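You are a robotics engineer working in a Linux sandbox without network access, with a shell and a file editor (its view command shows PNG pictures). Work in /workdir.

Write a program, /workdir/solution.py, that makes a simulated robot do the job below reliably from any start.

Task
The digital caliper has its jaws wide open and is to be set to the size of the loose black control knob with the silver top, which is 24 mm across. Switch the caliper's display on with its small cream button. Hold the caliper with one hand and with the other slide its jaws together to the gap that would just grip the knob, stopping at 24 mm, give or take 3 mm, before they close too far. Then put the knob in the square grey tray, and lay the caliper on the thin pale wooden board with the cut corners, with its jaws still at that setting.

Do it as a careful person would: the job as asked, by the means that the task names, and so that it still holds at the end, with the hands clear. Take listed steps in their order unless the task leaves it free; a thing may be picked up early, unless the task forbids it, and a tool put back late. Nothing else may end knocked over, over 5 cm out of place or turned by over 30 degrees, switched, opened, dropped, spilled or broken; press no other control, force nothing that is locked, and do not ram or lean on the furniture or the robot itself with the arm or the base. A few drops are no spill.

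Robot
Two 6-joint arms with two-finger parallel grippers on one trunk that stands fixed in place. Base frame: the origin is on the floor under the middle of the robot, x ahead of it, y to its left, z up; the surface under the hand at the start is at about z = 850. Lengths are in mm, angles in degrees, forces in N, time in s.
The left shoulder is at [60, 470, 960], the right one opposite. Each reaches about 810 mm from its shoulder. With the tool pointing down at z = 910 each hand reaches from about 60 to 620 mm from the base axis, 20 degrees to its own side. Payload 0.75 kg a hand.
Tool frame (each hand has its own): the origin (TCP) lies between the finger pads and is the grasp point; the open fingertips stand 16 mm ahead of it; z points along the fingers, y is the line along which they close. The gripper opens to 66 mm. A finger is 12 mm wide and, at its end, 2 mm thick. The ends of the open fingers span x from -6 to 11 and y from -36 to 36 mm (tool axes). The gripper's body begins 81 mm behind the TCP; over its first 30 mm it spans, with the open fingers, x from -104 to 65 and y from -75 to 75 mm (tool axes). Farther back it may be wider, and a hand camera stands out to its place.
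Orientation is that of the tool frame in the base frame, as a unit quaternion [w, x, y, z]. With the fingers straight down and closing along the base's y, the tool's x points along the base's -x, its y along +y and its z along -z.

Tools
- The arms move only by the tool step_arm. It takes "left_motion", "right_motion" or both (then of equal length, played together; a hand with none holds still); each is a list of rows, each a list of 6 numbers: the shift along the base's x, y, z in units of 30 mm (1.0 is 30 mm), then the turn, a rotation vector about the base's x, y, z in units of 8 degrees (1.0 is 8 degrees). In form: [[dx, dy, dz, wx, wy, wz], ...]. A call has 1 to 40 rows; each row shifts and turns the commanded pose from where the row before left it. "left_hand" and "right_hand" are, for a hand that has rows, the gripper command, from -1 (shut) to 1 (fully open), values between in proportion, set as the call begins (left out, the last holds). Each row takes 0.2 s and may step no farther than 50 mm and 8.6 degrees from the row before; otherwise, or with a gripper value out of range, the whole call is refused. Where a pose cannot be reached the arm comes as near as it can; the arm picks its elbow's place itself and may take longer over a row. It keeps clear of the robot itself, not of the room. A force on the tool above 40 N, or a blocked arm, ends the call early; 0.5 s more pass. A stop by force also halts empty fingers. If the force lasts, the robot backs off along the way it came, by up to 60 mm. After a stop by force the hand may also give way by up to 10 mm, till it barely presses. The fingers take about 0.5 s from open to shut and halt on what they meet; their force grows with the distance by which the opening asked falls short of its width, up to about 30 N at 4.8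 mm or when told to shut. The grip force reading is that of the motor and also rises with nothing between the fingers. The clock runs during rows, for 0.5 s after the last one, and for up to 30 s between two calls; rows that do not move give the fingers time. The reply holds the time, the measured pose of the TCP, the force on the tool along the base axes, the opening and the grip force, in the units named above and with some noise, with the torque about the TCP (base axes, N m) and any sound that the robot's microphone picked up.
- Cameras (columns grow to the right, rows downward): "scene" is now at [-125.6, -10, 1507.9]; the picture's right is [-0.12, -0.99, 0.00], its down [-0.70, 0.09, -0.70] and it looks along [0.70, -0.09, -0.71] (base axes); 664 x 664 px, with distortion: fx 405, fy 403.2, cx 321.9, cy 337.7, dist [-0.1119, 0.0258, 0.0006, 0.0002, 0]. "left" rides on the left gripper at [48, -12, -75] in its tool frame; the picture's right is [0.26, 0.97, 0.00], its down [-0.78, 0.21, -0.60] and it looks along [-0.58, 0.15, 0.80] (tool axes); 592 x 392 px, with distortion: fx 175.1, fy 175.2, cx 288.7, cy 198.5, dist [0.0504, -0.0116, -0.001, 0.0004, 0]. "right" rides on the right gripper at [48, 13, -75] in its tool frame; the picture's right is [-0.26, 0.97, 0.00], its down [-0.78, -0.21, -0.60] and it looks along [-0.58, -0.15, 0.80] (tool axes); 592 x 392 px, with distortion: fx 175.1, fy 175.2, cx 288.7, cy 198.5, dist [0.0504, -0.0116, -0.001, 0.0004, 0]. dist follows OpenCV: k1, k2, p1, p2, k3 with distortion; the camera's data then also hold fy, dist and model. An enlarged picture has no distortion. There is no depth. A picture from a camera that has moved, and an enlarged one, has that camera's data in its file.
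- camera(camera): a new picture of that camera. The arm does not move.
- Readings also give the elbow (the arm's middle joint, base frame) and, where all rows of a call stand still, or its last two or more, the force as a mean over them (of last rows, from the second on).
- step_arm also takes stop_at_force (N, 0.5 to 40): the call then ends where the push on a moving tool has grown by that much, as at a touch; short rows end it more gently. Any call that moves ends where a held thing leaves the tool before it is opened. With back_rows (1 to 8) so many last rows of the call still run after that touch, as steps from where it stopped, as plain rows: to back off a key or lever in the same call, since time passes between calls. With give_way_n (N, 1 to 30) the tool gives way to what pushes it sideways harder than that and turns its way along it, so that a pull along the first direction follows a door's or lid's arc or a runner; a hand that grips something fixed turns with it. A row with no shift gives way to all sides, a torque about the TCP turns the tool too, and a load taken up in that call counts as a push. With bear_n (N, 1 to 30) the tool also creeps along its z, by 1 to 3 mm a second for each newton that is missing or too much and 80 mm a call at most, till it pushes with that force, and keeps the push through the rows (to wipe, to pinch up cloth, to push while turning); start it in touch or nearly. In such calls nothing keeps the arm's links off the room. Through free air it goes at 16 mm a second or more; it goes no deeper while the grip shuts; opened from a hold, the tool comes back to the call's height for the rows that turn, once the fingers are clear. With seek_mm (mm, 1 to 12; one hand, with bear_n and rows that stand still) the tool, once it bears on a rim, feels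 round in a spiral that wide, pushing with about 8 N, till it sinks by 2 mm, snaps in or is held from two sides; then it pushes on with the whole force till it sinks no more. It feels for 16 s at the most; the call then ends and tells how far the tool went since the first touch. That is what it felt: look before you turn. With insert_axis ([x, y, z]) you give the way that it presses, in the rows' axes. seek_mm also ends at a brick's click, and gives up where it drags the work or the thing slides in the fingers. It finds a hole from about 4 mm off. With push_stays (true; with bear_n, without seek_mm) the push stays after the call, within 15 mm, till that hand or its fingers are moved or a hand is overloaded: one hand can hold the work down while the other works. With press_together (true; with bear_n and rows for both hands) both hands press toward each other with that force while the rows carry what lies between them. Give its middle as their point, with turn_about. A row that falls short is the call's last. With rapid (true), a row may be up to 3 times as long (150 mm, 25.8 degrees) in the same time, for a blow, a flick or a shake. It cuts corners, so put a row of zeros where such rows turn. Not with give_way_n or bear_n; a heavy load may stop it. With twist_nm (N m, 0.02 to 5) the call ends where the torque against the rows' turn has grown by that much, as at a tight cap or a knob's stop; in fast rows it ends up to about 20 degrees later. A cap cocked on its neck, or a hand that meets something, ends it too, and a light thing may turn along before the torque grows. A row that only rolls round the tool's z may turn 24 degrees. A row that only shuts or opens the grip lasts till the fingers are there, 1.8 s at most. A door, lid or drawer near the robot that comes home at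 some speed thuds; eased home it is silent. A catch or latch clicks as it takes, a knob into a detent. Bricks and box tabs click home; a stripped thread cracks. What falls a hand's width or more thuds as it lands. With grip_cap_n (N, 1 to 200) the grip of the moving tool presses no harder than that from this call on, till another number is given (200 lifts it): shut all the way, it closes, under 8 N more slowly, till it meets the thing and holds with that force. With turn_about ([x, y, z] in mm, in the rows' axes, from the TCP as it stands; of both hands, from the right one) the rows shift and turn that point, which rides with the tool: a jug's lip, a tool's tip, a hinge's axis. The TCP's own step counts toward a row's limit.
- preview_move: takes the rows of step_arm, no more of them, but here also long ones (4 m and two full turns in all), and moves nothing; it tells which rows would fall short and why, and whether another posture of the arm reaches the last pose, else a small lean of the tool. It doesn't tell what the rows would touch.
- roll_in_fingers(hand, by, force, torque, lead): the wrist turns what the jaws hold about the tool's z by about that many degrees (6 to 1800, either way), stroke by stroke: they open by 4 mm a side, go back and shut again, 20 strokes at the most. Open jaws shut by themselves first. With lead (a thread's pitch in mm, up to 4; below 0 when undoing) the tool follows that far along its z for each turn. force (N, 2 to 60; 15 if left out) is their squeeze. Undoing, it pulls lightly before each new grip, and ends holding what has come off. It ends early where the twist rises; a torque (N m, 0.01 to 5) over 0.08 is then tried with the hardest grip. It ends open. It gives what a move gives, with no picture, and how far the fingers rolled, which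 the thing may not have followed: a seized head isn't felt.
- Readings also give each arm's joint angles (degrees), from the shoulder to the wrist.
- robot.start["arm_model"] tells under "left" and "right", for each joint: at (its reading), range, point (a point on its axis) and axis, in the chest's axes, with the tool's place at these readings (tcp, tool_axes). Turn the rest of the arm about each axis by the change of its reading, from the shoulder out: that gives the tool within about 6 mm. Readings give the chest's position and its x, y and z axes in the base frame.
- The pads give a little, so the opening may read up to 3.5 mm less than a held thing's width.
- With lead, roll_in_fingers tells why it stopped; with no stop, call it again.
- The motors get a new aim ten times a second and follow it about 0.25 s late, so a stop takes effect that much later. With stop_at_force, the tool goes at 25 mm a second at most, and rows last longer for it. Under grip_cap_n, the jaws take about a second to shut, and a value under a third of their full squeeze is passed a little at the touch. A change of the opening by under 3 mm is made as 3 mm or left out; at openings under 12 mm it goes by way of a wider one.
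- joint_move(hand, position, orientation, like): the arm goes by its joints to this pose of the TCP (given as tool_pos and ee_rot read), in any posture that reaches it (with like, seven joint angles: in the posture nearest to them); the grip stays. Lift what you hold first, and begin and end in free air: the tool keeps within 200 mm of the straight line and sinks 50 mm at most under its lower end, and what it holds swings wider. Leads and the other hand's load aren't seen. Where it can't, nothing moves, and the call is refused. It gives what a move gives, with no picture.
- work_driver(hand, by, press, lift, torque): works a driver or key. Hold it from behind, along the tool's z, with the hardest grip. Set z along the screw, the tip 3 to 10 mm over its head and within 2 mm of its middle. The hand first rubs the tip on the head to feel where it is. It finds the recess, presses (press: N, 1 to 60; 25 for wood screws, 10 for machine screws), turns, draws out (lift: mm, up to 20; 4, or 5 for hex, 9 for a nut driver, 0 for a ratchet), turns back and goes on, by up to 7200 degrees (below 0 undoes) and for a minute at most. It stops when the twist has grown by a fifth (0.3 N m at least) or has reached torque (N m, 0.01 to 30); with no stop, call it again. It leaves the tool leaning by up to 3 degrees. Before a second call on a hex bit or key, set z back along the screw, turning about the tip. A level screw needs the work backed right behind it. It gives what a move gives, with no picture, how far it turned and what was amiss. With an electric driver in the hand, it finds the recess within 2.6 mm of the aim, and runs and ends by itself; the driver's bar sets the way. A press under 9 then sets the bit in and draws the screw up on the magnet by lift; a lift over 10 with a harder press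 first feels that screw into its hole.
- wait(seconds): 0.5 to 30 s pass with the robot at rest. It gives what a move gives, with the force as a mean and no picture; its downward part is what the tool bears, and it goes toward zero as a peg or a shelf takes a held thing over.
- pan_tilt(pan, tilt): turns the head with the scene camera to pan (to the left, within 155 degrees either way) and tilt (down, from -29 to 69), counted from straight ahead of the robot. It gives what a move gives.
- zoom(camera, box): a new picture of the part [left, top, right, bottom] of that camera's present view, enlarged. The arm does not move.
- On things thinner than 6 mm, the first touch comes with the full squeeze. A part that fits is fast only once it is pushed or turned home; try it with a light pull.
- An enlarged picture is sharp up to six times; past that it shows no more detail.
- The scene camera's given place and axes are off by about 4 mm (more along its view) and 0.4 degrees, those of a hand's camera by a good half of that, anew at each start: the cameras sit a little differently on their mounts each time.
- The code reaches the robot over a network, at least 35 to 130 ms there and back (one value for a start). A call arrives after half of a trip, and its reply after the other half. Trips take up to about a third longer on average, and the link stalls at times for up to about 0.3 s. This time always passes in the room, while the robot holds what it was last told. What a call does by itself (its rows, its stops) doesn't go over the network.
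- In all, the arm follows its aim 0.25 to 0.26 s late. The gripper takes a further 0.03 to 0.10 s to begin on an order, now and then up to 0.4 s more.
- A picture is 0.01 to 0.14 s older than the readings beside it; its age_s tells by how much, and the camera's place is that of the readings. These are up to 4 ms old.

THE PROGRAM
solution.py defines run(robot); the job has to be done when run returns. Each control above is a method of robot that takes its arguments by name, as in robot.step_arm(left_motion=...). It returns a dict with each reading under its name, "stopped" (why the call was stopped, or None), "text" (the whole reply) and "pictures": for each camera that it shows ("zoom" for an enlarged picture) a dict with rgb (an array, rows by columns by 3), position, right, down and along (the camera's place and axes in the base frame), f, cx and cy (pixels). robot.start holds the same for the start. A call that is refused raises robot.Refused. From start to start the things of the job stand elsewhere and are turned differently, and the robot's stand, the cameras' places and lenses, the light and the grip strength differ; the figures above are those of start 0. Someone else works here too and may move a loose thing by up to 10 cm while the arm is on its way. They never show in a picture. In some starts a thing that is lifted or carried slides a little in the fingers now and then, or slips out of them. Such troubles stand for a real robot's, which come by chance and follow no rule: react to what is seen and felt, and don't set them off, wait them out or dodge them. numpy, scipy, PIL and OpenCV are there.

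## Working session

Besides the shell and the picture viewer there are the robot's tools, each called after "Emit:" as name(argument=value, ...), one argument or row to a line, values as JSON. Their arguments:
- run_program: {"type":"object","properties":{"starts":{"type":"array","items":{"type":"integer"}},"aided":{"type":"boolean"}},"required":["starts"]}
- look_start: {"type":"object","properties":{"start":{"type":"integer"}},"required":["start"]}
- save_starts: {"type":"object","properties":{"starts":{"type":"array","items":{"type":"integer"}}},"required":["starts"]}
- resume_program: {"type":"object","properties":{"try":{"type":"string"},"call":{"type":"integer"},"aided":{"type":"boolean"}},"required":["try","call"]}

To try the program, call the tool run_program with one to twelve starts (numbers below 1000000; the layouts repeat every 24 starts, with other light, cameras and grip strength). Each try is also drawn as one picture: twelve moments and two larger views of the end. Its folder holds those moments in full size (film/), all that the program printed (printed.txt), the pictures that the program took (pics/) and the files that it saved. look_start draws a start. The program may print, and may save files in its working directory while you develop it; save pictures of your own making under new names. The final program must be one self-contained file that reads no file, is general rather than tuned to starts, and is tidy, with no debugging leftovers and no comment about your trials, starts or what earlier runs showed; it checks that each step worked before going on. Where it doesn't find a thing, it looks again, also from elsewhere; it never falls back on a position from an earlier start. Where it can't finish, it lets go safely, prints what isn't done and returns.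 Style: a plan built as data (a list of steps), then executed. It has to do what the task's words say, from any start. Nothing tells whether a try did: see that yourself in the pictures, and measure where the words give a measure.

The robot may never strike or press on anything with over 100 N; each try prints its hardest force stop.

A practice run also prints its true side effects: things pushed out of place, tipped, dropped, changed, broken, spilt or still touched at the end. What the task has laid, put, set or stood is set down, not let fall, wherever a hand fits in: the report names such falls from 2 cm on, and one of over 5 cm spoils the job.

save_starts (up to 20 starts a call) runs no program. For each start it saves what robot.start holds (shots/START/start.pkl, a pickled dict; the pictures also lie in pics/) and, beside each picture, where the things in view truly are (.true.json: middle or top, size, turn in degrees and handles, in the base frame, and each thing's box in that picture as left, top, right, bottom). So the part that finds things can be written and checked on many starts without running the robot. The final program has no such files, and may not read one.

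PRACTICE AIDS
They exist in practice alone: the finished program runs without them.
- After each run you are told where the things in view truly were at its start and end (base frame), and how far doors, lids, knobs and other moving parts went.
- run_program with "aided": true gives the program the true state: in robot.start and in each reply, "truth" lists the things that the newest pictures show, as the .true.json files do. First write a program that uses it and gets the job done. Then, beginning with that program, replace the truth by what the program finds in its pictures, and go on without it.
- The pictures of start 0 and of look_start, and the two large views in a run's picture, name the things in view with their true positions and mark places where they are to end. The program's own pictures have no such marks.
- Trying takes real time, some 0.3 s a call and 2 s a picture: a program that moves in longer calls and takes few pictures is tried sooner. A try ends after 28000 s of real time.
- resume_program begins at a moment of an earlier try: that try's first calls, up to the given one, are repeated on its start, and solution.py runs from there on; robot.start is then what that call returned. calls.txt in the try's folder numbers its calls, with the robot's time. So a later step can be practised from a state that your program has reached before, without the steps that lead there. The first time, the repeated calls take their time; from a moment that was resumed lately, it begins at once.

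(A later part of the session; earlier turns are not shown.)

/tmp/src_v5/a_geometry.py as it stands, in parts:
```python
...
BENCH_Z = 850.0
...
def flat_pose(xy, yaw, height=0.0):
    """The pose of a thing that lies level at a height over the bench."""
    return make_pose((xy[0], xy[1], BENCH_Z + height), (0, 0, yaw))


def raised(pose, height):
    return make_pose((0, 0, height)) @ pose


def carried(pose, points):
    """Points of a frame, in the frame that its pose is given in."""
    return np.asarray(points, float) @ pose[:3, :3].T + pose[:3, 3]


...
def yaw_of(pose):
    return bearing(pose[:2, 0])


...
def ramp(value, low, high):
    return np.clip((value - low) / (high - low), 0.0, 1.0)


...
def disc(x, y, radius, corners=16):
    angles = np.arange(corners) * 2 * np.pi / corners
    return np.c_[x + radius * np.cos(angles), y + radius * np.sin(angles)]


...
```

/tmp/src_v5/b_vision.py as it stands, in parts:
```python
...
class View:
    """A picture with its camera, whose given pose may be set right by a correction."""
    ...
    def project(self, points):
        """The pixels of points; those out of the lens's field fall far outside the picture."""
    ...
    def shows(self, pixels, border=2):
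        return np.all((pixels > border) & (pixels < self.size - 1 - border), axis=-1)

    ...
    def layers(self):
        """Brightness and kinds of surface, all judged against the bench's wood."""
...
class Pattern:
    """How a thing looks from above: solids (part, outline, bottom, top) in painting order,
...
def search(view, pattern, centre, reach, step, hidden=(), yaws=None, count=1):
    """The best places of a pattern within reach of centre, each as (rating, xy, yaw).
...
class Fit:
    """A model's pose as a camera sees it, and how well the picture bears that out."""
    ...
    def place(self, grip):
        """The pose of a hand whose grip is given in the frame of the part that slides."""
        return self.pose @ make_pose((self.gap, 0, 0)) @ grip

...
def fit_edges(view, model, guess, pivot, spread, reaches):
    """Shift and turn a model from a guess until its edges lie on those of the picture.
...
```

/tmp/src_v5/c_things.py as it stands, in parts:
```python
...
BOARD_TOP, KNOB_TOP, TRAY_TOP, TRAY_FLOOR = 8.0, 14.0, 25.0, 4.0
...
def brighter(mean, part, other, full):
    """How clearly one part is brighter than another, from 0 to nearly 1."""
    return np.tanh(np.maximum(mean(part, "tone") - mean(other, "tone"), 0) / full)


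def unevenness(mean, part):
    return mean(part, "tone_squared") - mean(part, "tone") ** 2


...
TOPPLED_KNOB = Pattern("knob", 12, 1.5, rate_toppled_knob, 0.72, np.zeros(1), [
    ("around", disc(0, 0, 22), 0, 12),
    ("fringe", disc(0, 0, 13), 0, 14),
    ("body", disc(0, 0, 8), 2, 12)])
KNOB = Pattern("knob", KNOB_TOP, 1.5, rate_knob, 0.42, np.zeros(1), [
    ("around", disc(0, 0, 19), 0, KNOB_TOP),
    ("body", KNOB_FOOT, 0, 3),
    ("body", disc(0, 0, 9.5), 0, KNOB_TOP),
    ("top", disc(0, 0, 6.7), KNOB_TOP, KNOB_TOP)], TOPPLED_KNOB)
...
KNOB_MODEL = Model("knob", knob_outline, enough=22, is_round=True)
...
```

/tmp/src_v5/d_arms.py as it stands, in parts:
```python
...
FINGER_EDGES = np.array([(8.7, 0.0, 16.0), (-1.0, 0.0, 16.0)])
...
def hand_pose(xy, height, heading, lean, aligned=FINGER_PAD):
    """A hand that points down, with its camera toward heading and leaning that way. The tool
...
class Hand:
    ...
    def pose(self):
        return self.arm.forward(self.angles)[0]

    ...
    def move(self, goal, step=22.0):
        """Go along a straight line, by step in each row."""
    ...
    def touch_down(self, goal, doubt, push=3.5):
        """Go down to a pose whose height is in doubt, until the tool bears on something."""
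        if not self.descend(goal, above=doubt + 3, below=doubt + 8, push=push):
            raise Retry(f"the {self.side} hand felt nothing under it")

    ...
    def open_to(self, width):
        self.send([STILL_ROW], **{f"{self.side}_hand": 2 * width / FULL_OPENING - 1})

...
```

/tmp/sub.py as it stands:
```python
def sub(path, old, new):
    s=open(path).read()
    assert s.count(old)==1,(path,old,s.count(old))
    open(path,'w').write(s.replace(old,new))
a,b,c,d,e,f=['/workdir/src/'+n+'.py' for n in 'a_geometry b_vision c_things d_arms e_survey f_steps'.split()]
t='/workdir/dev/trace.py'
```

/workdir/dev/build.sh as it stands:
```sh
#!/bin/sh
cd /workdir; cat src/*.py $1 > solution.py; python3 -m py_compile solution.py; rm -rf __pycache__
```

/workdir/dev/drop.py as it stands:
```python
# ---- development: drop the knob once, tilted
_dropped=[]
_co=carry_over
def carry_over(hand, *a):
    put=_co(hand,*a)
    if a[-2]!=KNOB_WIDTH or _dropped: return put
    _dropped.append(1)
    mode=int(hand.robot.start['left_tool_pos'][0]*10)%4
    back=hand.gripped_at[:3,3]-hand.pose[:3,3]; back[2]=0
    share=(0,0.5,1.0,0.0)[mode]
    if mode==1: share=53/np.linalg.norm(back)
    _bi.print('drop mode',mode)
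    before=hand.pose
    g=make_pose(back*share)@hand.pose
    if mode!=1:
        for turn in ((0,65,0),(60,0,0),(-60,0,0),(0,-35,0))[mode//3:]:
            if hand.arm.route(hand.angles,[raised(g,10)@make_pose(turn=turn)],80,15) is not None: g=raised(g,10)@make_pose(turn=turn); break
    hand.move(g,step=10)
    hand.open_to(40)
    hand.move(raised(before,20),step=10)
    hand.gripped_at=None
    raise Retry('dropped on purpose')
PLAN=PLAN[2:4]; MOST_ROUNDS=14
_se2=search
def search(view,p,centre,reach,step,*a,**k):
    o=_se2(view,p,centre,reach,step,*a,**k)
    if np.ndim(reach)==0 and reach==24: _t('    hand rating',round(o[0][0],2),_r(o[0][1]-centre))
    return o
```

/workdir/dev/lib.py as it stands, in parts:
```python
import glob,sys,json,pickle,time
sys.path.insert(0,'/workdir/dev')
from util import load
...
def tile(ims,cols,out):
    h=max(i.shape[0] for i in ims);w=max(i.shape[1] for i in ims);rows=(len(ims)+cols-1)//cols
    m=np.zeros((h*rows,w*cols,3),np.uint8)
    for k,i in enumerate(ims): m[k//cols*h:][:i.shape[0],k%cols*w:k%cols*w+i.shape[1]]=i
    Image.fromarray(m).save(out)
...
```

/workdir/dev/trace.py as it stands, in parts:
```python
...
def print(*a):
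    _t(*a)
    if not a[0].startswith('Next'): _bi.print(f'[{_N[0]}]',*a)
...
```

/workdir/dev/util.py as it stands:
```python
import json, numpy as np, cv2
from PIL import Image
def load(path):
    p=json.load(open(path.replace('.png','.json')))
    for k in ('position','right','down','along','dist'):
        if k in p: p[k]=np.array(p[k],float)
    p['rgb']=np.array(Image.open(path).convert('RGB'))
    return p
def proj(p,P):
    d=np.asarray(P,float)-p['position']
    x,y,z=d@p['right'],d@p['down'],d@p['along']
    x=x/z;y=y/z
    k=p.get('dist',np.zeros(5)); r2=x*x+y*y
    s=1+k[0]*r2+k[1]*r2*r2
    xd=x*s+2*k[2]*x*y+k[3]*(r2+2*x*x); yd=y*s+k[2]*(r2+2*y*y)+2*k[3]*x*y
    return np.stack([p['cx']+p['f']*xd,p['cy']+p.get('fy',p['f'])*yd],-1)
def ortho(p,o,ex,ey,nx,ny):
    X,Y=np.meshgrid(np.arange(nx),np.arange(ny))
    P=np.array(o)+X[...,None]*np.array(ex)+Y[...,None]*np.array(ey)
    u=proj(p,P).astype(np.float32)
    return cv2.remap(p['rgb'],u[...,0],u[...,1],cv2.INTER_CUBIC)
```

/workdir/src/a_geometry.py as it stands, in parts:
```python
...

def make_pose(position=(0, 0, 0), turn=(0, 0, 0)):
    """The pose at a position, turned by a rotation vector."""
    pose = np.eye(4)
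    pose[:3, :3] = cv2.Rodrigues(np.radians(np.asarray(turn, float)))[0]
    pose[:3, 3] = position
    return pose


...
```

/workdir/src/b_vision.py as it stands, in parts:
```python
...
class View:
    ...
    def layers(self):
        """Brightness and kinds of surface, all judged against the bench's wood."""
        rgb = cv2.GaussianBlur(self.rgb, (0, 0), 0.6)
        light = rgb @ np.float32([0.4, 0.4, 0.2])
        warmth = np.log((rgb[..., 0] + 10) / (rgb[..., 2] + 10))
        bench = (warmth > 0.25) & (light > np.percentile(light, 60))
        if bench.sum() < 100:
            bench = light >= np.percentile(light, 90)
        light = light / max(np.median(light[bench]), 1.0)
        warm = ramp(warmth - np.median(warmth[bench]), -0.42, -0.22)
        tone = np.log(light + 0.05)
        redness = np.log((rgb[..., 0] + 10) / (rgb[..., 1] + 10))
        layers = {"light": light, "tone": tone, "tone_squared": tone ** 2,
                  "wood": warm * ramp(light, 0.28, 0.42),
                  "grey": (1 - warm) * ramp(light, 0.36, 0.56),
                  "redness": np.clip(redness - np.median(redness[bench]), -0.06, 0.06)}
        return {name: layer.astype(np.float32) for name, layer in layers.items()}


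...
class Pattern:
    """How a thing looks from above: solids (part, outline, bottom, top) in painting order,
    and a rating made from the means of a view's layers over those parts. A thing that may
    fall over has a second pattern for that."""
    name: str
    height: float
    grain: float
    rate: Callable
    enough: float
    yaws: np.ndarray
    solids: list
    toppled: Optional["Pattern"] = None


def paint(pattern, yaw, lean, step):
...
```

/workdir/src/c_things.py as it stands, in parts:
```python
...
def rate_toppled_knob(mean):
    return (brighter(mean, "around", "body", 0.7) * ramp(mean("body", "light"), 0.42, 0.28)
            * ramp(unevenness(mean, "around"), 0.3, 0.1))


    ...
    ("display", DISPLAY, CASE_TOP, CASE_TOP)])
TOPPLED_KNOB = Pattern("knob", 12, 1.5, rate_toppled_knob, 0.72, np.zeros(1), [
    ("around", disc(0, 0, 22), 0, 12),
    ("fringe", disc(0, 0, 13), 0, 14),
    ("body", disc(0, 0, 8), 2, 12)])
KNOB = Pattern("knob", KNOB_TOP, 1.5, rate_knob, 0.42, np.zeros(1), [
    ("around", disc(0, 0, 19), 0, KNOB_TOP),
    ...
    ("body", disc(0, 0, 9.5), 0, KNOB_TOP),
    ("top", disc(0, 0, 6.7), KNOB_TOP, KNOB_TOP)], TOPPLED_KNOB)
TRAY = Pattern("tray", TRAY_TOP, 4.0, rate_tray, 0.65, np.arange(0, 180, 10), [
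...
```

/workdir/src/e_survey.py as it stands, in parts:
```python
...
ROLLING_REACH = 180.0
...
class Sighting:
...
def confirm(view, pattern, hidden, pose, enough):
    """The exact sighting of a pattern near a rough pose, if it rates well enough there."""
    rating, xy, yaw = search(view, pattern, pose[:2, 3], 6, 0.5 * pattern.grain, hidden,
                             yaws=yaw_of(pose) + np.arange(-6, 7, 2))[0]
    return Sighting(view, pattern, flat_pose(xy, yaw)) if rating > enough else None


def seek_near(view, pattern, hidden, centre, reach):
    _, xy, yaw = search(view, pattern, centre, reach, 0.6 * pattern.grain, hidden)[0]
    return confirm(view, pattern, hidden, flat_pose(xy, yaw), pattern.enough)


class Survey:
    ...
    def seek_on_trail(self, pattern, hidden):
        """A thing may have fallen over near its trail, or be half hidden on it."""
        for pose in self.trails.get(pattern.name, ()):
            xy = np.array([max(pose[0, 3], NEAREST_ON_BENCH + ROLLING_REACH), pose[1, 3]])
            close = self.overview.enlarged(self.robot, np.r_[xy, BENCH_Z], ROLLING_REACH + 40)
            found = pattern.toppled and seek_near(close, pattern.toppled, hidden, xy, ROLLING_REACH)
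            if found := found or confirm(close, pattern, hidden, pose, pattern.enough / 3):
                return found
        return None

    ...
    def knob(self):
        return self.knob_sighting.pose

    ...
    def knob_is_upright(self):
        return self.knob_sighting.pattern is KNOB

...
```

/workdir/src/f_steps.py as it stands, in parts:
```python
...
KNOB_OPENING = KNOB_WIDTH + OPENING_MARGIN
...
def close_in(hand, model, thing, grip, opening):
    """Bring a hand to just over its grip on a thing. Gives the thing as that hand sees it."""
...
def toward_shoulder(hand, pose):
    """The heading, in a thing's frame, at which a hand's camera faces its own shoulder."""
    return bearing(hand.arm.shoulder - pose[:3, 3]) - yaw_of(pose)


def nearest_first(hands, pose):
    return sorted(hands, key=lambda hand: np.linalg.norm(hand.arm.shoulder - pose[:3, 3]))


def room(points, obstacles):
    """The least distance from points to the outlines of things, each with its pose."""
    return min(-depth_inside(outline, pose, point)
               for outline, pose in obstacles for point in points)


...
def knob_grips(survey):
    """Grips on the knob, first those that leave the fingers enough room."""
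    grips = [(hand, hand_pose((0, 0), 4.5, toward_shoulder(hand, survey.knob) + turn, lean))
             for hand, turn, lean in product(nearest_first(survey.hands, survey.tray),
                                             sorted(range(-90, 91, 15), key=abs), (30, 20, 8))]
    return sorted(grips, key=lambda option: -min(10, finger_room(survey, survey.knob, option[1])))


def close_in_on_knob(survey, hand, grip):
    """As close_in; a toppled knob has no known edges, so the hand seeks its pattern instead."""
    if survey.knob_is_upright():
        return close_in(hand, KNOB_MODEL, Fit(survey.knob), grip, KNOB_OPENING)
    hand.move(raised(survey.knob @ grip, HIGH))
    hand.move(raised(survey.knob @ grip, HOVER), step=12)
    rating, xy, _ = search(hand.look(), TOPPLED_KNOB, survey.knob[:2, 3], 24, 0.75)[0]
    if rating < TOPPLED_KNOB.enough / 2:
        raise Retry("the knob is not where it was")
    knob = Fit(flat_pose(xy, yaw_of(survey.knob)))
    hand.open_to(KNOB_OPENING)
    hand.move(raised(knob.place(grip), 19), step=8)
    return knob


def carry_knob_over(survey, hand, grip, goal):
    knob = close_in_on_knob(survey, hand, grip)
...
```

```bash
cd /workdir; cat > /tmp/t2.py <<'EOF'
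import sys; sys.path.insert(0,'/workdir/dev')
from lib import *
# all scene zooms round the knob's area; peaks of the toppled pattern
def dark_layer(v):
    L=v.layers
    L['black']=ramp(L['light'],0.32,0.2).astype(np.float32)
def r2(mean):
    return (brighter(mean,"around","body",0.45)*ramp(mean("body","black"),0.15,0.4)*ramp(unevenness(mean,"around"),0.2,0.08))
P2=Pattern("knob",12,1.5,r2,0.7,np.zeros(1),[("around",disc(0,0,22),0,12),("fringe",disc(0,0,13.5),0,14),("body",disc(0,0,10),2,12)])
rows=[]
for run in sorted(glob.glob('/workdir/runs/02[2-5]_*')):
    fs=sorted(glob.glob(run+'/pics/*_zoom.png'))
    seen=set()
    for f in fs:
        p=load(f)
        if p['position'][2]<1400: continue
        v=View(p,'scene')
        c=v.eye+v.axes[2]*(BENCH_Z-v.eye[2])/v.axes[2][2]
        # true middle of the picture
        d=np.r_[(v.size/2-v.middle)/v.focal,1]@v.axes; c=v.eye+d*(BENCH_Z-v.eye[2])/d[2]
        if c[1]<50: continue
        dark_layer(v)
        c=np.array([max(c[0],410),c[1]])
        for r,xy,_ in search(v,P2,c,180,1.2,count=3):
            u=v.project(np.r_[xy,862])
            key=tuple((xy/12).round())
            if r>0.25 and v.shows(u,45) and key not in seen:
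                seen.add(key)
                r0=search(v,TOPPLED_KNOB,xy,6,0.75)[0][0]; rk=search(v,KNOB,xy,8,0.75)[0][0]
                u=u.astype(int)
                rows.append((r,r0,rk,xy,f,v.rgb[u[1]-40:u[1]+40,u[0]-40:u[0]+40].astype(np.uint8)))
pickle.dump(rows,open('/tmp/rows.pkl','wb'))
rows=[x for x in rows if x[2]<0.65]
rows.sort(key=lambda x:-x[0]); print(len(rows))
ims=[]
for r,r0,rk,xy,f,im in rows[:96]:
    im=cv2.resize(im,(120,120)); cv2.putText(im,f'{r:.2f} {r0:.2f} {rk:.2f}',(1,11),0,.42,(255,255,0),1); cv2.putText(im,f'{xy[0]:.0f},{xy[1]:.0f}',(1,116),0,.42,(255,255,0),1); ims.append(im)
tile(ims,12,'/tmp/m.png')
EOF
time python3 /tmp/t2.py
```

```text
44
real	0m43.874s
user	0m43.012s
sys	0m2.409s
```

View /tmp/m.png

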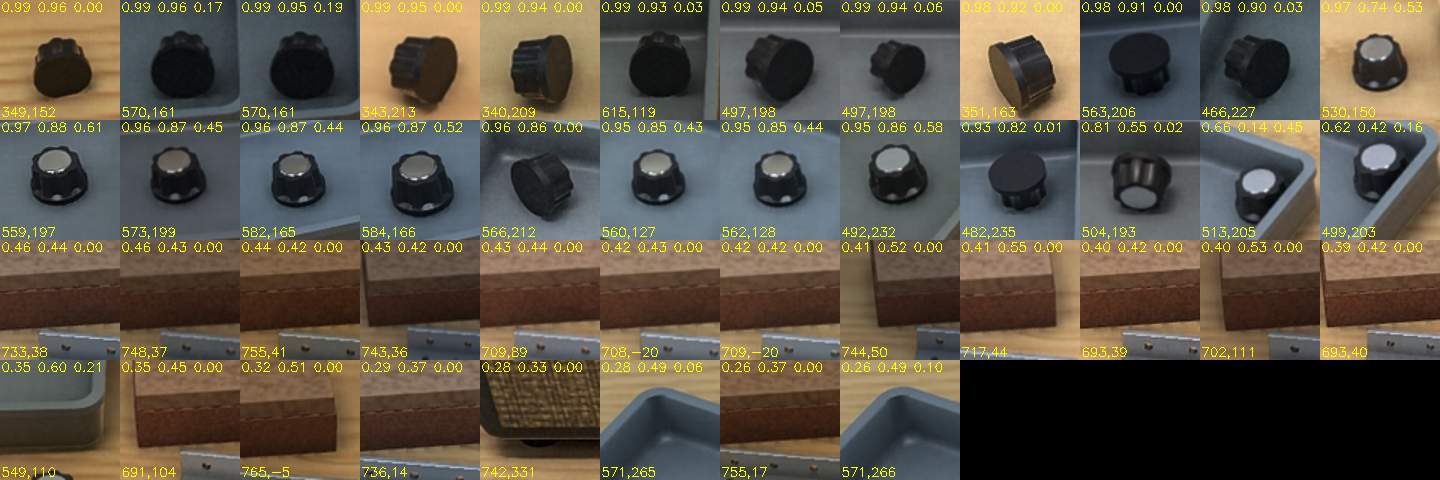

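```bash
cd /workdir; cat > /tmp/t3.py <<'EOF'
import sys; sys.path.insert(0,'/workdir/dev')
from lib import *
def feats(v,xy):
    out=[]
    for fn in (lambda m:m('body','black')+1e-3, lambda m:m('top','grey')+1e-3, lambda m: unevenness(m,'around')+1e-3, lambda m:m('top','light')):
        out.append(search(v,replace(KNOB,rate=fn),xy,0.1,0.75)[0][0])
    return out
rows=[]
for run in sorted(glob.glob('/workdir/runs/02[2-5]_*')):
    fs=sorted(glob.glob(run+'/pics/*_zoom.png'))
    seen=set()
    for f in fs:
        p=load(f)
        if p['position'][2]<1400: continue
        v=View(p,'scene')
        d=np.r_[(v.size/2-v.middle)/v.focal,1]@v.axes; c=v.eye+d*(BENCH_Z-v.eye[2])/d[2]
        v.layers['black']=ramp(v.layers['light'],0.32,0.2).astype(np.float32)
        for r,xy,_ in search(v,KNOB,c[:2],25,0.9,count=1):
            r,xy,_=search(v,KNOB,xy,6,0.75)[0]
            u=v.project(np.r_[xy,862])
            key=tuple((xy/12).round())
            if r>0.3 and v.shows(u,45) and key not in seen:
                seen.add(key)
                u=u.astype(int)
                fit=fit_edges(v,KNOB_MODEL,Fit(flat_pose(xy,0)),(0,0,7),(3,0.1,0.5),(4,3,2))
                rows.append((r,feats(v,xy),fit.support,xy,f,v.rgb[u[1]-40:u[1]+40,u[0]-40:u[0]+40].astype(np.uint8)))
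pickle.dump(rows,open('/tmp/rows.pkl','wb'))
rows.sort(key=lambda x:x[0]); print(len(rows))
ims=[]
for r,ft,sup,xy,f,im in rows[:96]:
    im=cv2.resize(im,(120,120)); cv2.putText(im,f'{r:.2f} b{ft[0]:.2f} s{sup:.2f}',(1,11),0,.38,(255,255,0),1); cv2.putText(im,f'g{ft[1]:.2f} u{ft[2]:.2f} l{ft[3]:.2f}',(1,116),0,.38,(255,255,0),1); ims.append(im)
tile(ims,12,'/tmp/m.png')
EOF
time python3 /tmp/t3.py
```

```text
145
real	0m40.404s
user	0m36.811s
sys	0m1.818s
```

View /tmp/m.png

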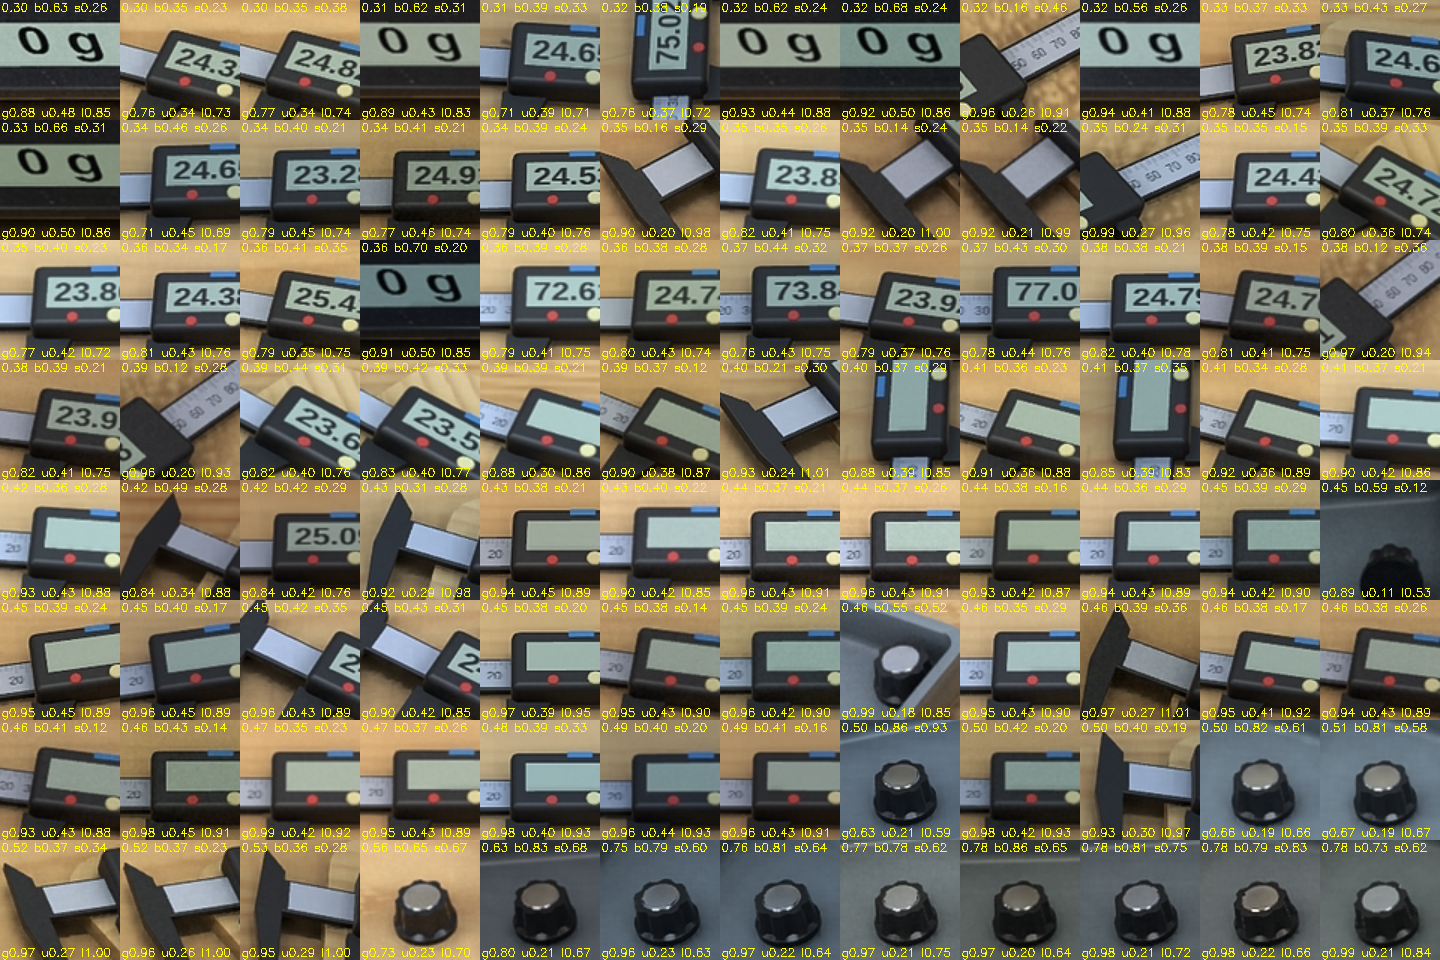

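```bash
cd /workdir; cat > /tmp/t4.py <<'EOF'
import sys; sys.path.insert(0,'/workdir/dev')
from lib import *
rows=[]
for run in sorted(glob.glob('/workdir/runs/0*_*')):
    if int(os.path.basename(run)[:3])<12: continue
    fs=sorted(glob.glob(run+'/pics/*_zoom.png'))
    seen=set()
    for f in fs:
        p=load(f)
        v=View(p,'scene')
        d=np.r_[(v.size/2-v.middle)/v.focal,1]@v.axes; c=v.eye+d*(BENCH_Z-v.eye[2])/d[2]
        if np.abs(c[:2]).max()>900: continue
        r,xy,_=search(v,KNOB,c[:2],25,0.9,count=1)[0]
        r,xy,_=search(v,KNOB,xy,6,0.75)[0]
        u=v.project(np.r_[xy,862])
        key=tuple((xy/12).round())
        if r>0.3 and v.shows(u,45) and key not in seen:
            seen.add(key)
            u=u.astype(int)
            fits=[fit_edges(v,KNOB_MODEL,Fit(flat_pose(xy,0)),(0,0,7),(3,0.1,0.5),re) for re in((4,3,2),(5,3))]
            rows.append((r,[x.support for x in fits],[x.matched for x in fits],xy,f,p['position'][2]<1400,v.rgb[u[1]-40:u[1]+40,u[0]-40:u[0]+40].astype(np.uint8)))
pickle.dump(rows,open('/tmp/rows.pkl','wb'))
print(len(rows))
rows=[x for x in rows if x[1][1]>0.42 or x[0]>0.55 or x[5]]
rows.sort(key=lambda x:x[1][1]); print(len(rows))
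ims=[]
for r,sup,m,xy,f,h,im in rows[:72]:
    im=cv2.resize(im,(120,120)); cv2.putText(im,f'{r:.2f} s{sup[0]:.2f} {sup[1]:.2f}',(1,11),0,.38,(255,255,0),1); cv2.putText(im,f'{m} {"hand" if h else ""}',(1,116),0,.38,(255,255,0),1); ims.append(im)
tile(ims,12,'/tmp/m.png')
EOF
time python3 /tmp/t4.py
```

```text
346
184
real	1m20.140s
user	1m14.271s
sys	0m4.625s
```

View /tmp/m.png

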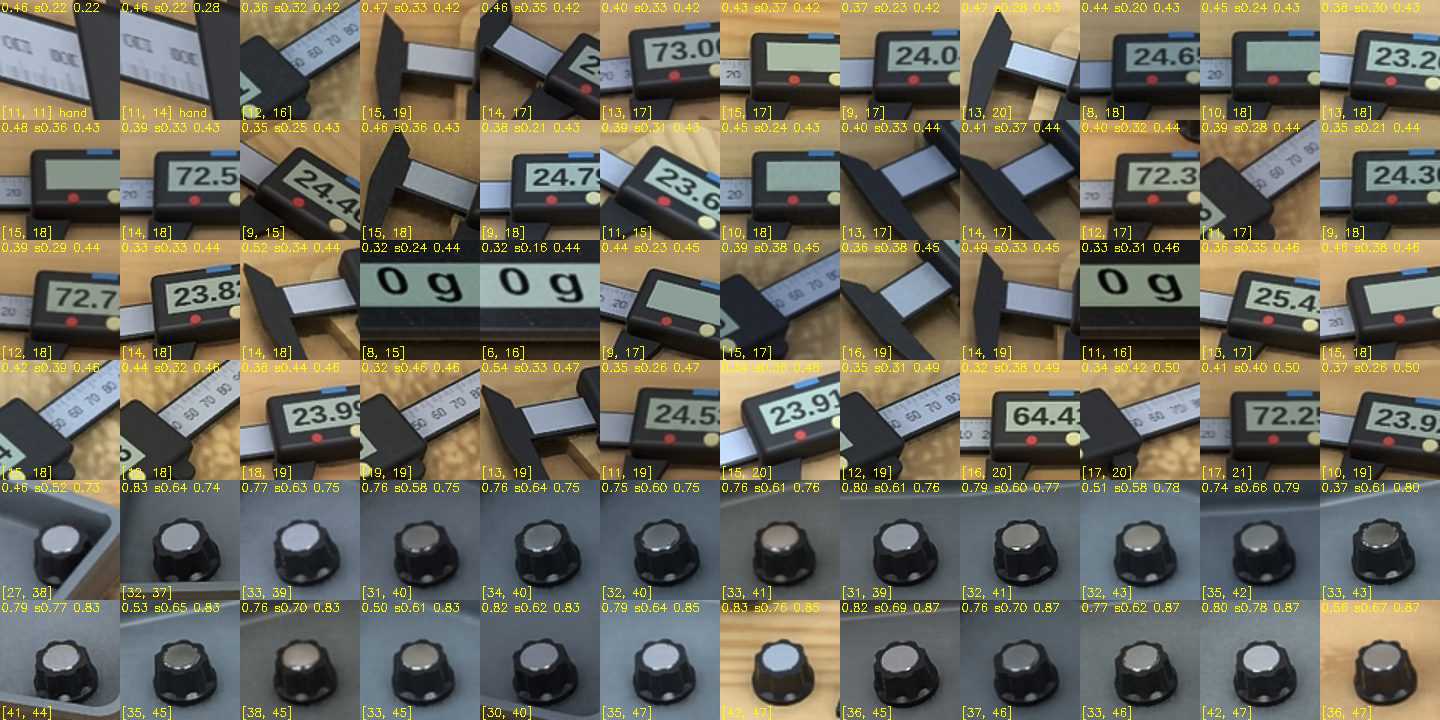

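```bash
cd /workdir; sed -i 's/if r>0.3 and v.shows/if 0.08<r<0.36 and v.shows/; s/rows=\[x for x in rows if x\[1\]\[1\]>0.42 or x\[0\]>0.55 or x\[5\]\]//; s/rows.sort(key=lambda x:x\[1\]\[1\])/rows.sort(key=lambda x:-x[1][1])/; s/rows\[:72\]/rows[:36]/' /tmp/t4.py; time python3 /tmp/t4.py
```

```text
186
186
real	1m24.709s
user	1m19.708s
sys	0m4.198s
```

View /tmp/m.png

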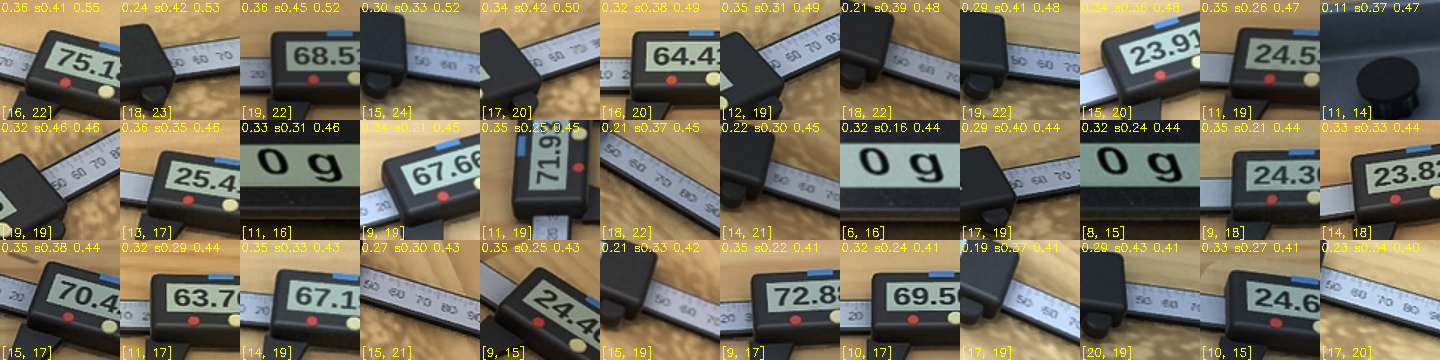

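```bash
cd /workdir; cat > /tmp/ed.py <<'EOF'
exec(open('/tmp/sub.py').read())
sub(b,'''                  "grey": (1 - warm) * ramp(light, 0.36, 0.56),
''','''                  "grey": (1 - warm) * ramp(light, 0.36, 0.56),
                  "black": ramp(light, 0.32, 0.2),
''')
sub(b,'''    and a rating made from the means of a view's layers over those parts. A thing that may
    fall over has a second pattern for that."""
''','''    and a rating made from the means of a view's layers over those parts. A thing that may
    fall over has a second pattern for that, and a check that it stands."""
''')
sub(b,'''    toppled: Optional["Pattern"] = None
''','''    toppled: Optional["Pattern"] = None
    stands: Callable = lambda view, pose: True
''')
sub(c,'''    return (brighter(mean, "around", "body", 0.7) * ramp(mean("body", "light"), 0.42, 0.28)
            * ramp(unevenness(mean, "around"), 0.3, 0.1))
''','''    return (brighter(mean, "around", "body", 0.45) * ramp(mean("body", "black"), 0.15, 0.4)
            * ramp(unevenness(mean, "around"), 0.2, 0.08))


def knob_stands(view, pose):
    return fit_edges(view, KNOB_MODEL, Fit(pose), (0, 0, 7), (3, 0.1, 0.5), (5, 3)).matched >= 30
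''')
sub(c,'''rate_toppled_knob, 0.72,''','''rate_toppled_knob, 0.58,''')
sub(c,'''    ("fringe", disc(0, 0, 13), 0, 14),
    ("body", disc(0, 0, 8), 2, 12)])
''','''    ("fringe", disc(0, 0, 13.5), 0, 14),
    ("body", disc(0, 0, 10), 2, 12)])
''')
sub(c,'rate_knob, 0.42,','rate_knob, 0.15,')
sub(c,'KNOB_TOP, KNOB_TOP)], TOPPLED_KNOB)','KNOB_TOP, KNOB_TOP)], TOPPLED_KNOB, knob_stands)')
sub(e,'''    return Sighting(view, pattern, flat_pose(xy, yaw)) if rating > enough else None
''','''    pose = flat_pose(xy, yaw)
    return Sighting(view, pattern, pose) if rating > enough and pattern.stands(view, pose) else None
''')
sub(e,'''            found = pattern.toppled and seek_near(close, pattern.toppled, hidden, xy, ROLLING_REACH)
            if found := found or confirm(close, pattern, hidden, pose, pattern.enough / 3):
                return found
''','''            lump = pattern.toppled and seek_near(close, pattern.toppled, hidden, xy, ROLLING_REACH)
            if lump:
                return seek_near(close, pattern, hidden, lump.pose[:2, 3], 15) or lump
            if found := confirm(close, pattern, hidden, pose, pattern.enough / 3):
                return found
''')
sub(f,'''    """Grips on the knob, first those that leave the fingers enough room."""
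    grips = [(hand, hand_pose((0, 0), 4.5, toward_shoulder(hand, survey.knob) + turn, lean))
             for hand, turn, lean in product(nearest_first(survey.hands, survey.tray),
                                             sorted(range(-90, 91, 15), key=abs), (30, 20, 8))]
''','''    """Grips on the knob, first those that leave the fingers enough room.
    Those on a toppled knob lean backward, which brings the camera straight over it."""
    leans, widest = ((30, 20, 8), 90) if survey.knob_is_upright() else ((-22, -10), 150)
    grips = [(hand, hand_pose((0, 0), 4.5, toward_shoulder(hand, survey.knob) + turn, lean))
             for hand, turn, lean in product(nearest_first(survey.hands, survey.tray),
                                             sorted(range(-widest, widest + 1, 15), key=abs), leans)]
''')
sub(f,'''    """As close_in; a toppled knob has no known edges, so the hand seeks its pattern instead."""
''','''    """As close_in. A toppled knob has no known edges, so the hand seeks its pattern instead,
    and feels how low the surface round it lies."""
''')
sub(f,'''    knob = Fit(flat_pose(xy, yaw_of(survey.knob)))
    hand.open_to(KNOB_OPENING)
    hand.move(raised(knob.place(grip), 19), step=8)
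    return knob
''','''    knob = Fit(flat_pose(xy, yaw_of(survey.knob)))
    hand.open_to(KNOB_OPENING)
    hand.touch_down(knob.place(grip), doubt=16)
    knob.pose[2, 3] = carried(hand.pose, FINGER_EDGES)[:, 2].min()
    hand.move(raised(knob.place(grip), 12), step=6)
    return knob
''')
EOF
python3 /tmp/ed.py; awk 'length>100{print FILENAME": "FNR}' src/*.py
cat > /tmp/t5.py <<'EOF'
import sys; sys.path.insert(0,'/workdir/dev')
from lib import *
rows=[]
for run in sorted(glob.glob('/workdir/runs/02[2-5]_*')):
    seen=set()
    for f in sorted(glob.glob(run+'/pics/*_zoom.png')):
        p=load(f)
        if p['position'][2]<1400: continue
        v=View(p,'scene')
        d=np.r_[(v.size/2-v.middle)/v.focal,1]@v.axes; c=v.eye+d*(BENCH_Z-v.eye[2])/d[2]
        if c[1]<50: continue
        lump=seek_near(v,TOPPLED_KNOB,(),np.array([max(c[0],410),c[1]]),180)
        if not lump: continue
        xy=lump.pose[:2,3]; key=tuple((xy/12).round()); u=v.project(np.r_[xy,862]).astype(int)
        if key in seen or not v.shows(u,45): continue
        seen.add(key)
        up=seek_near(v,KNOB,(),xy,15)
        r,kxy,_=search(v,KNOB,xy,25,0.9)[0]
        m=fit_edges(v,KNOB_MODEL,Fit(flat_pose(kxy,0)),(0,0,7),(3,0.1,0.5),(5,3)).matched
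        rows.append((bool(up),m,r,v.rgb[u[1]-40:u[1]+40,u[0]-40:u[0]+40].astype(np.uint8)))
rows.sort(key=lambda x:(x[0],x[1])); print(len(rows))
ims=[]
for up,m,r,im in rows[:36]:
    im=cv2.resize(im,(120,120)); cv2.putText(im,f'{up} {m} {r:.2f}',(1,11),0,.42,(255,255,0),1); ims.append(im)
tile(ims,12,'/tmp/m.png')
EOF
python3 /tmp/t5.py
```

```text
src/f_steps.py: 221
78
```

View /tmp/m.png

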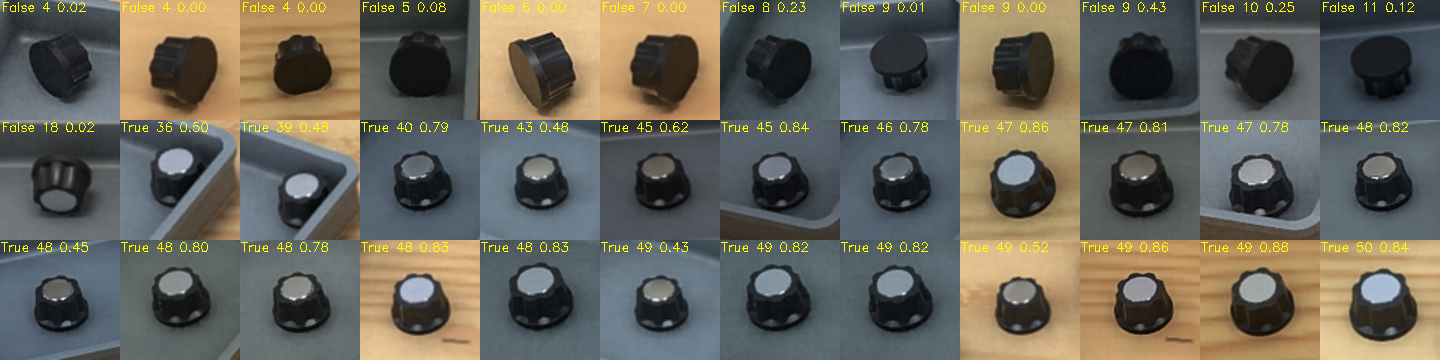

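```bash
cd /workdir; cat > /tmp/ed.py <<'EOF'
exec(open('/tmp/sub.py').read())
sub(f,'''    grips = [(hand, hand_pose((0, 0), 4.5, toward_shoulder(hand, survey.knob) + turn, lean))
             for hand, turn, lean in product(nearest_first(survey.hands, survey.tray),
                                             sorted(range(-widest, widest + 1, 15), key=abs), leans)]
''','''    turns = sorted(range(-widest, widest + 1, 15), key=abs)
    grips = [(hand, hand_pose((0, 0), 4.5, toward_shoulder(hand, survey.knob) + turn, lean))
             for hand, turn, lean in product(nearest_first(survey.hands, survey.tray), turns, leans)]
''')
EOF
python3 /tmp/ed.py; awk 'length>100{print FILENAME": "FNR": "length}' src/*.py
```

```text
src/f_steps.py: 221: 101
```

```bash
cd /workdir; cat > /tmp/ed.py <<'EOF'
exec(open('/tmp/sub.py').read())
sub(f,'''    turns = sorted(range(-widest, widest + 1, 15), key=abs)
''','''    hands = nearest_first(survey.hands, survey.tray)
    turns = sorted(range(-widest, widest + 1, 15), key=abs)
''')
sub(f,'product(nearest_first(survey.hands, survey.tray), turns, leans)]','product(hands, turns, leans)]')
EOF
python3 /tmp/ed.py; awk 'length>100{print FILENAME": "FNR": "length}' src/*.py; sed -i "s/mode=int(hand.robot.start\['left_tool_pos'\]\[0\]\*10)%4/mode=0/" dev/drop.py; dev/build.sh "dev/trace.py dev/drop.py"
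```

```text
(no output)
```

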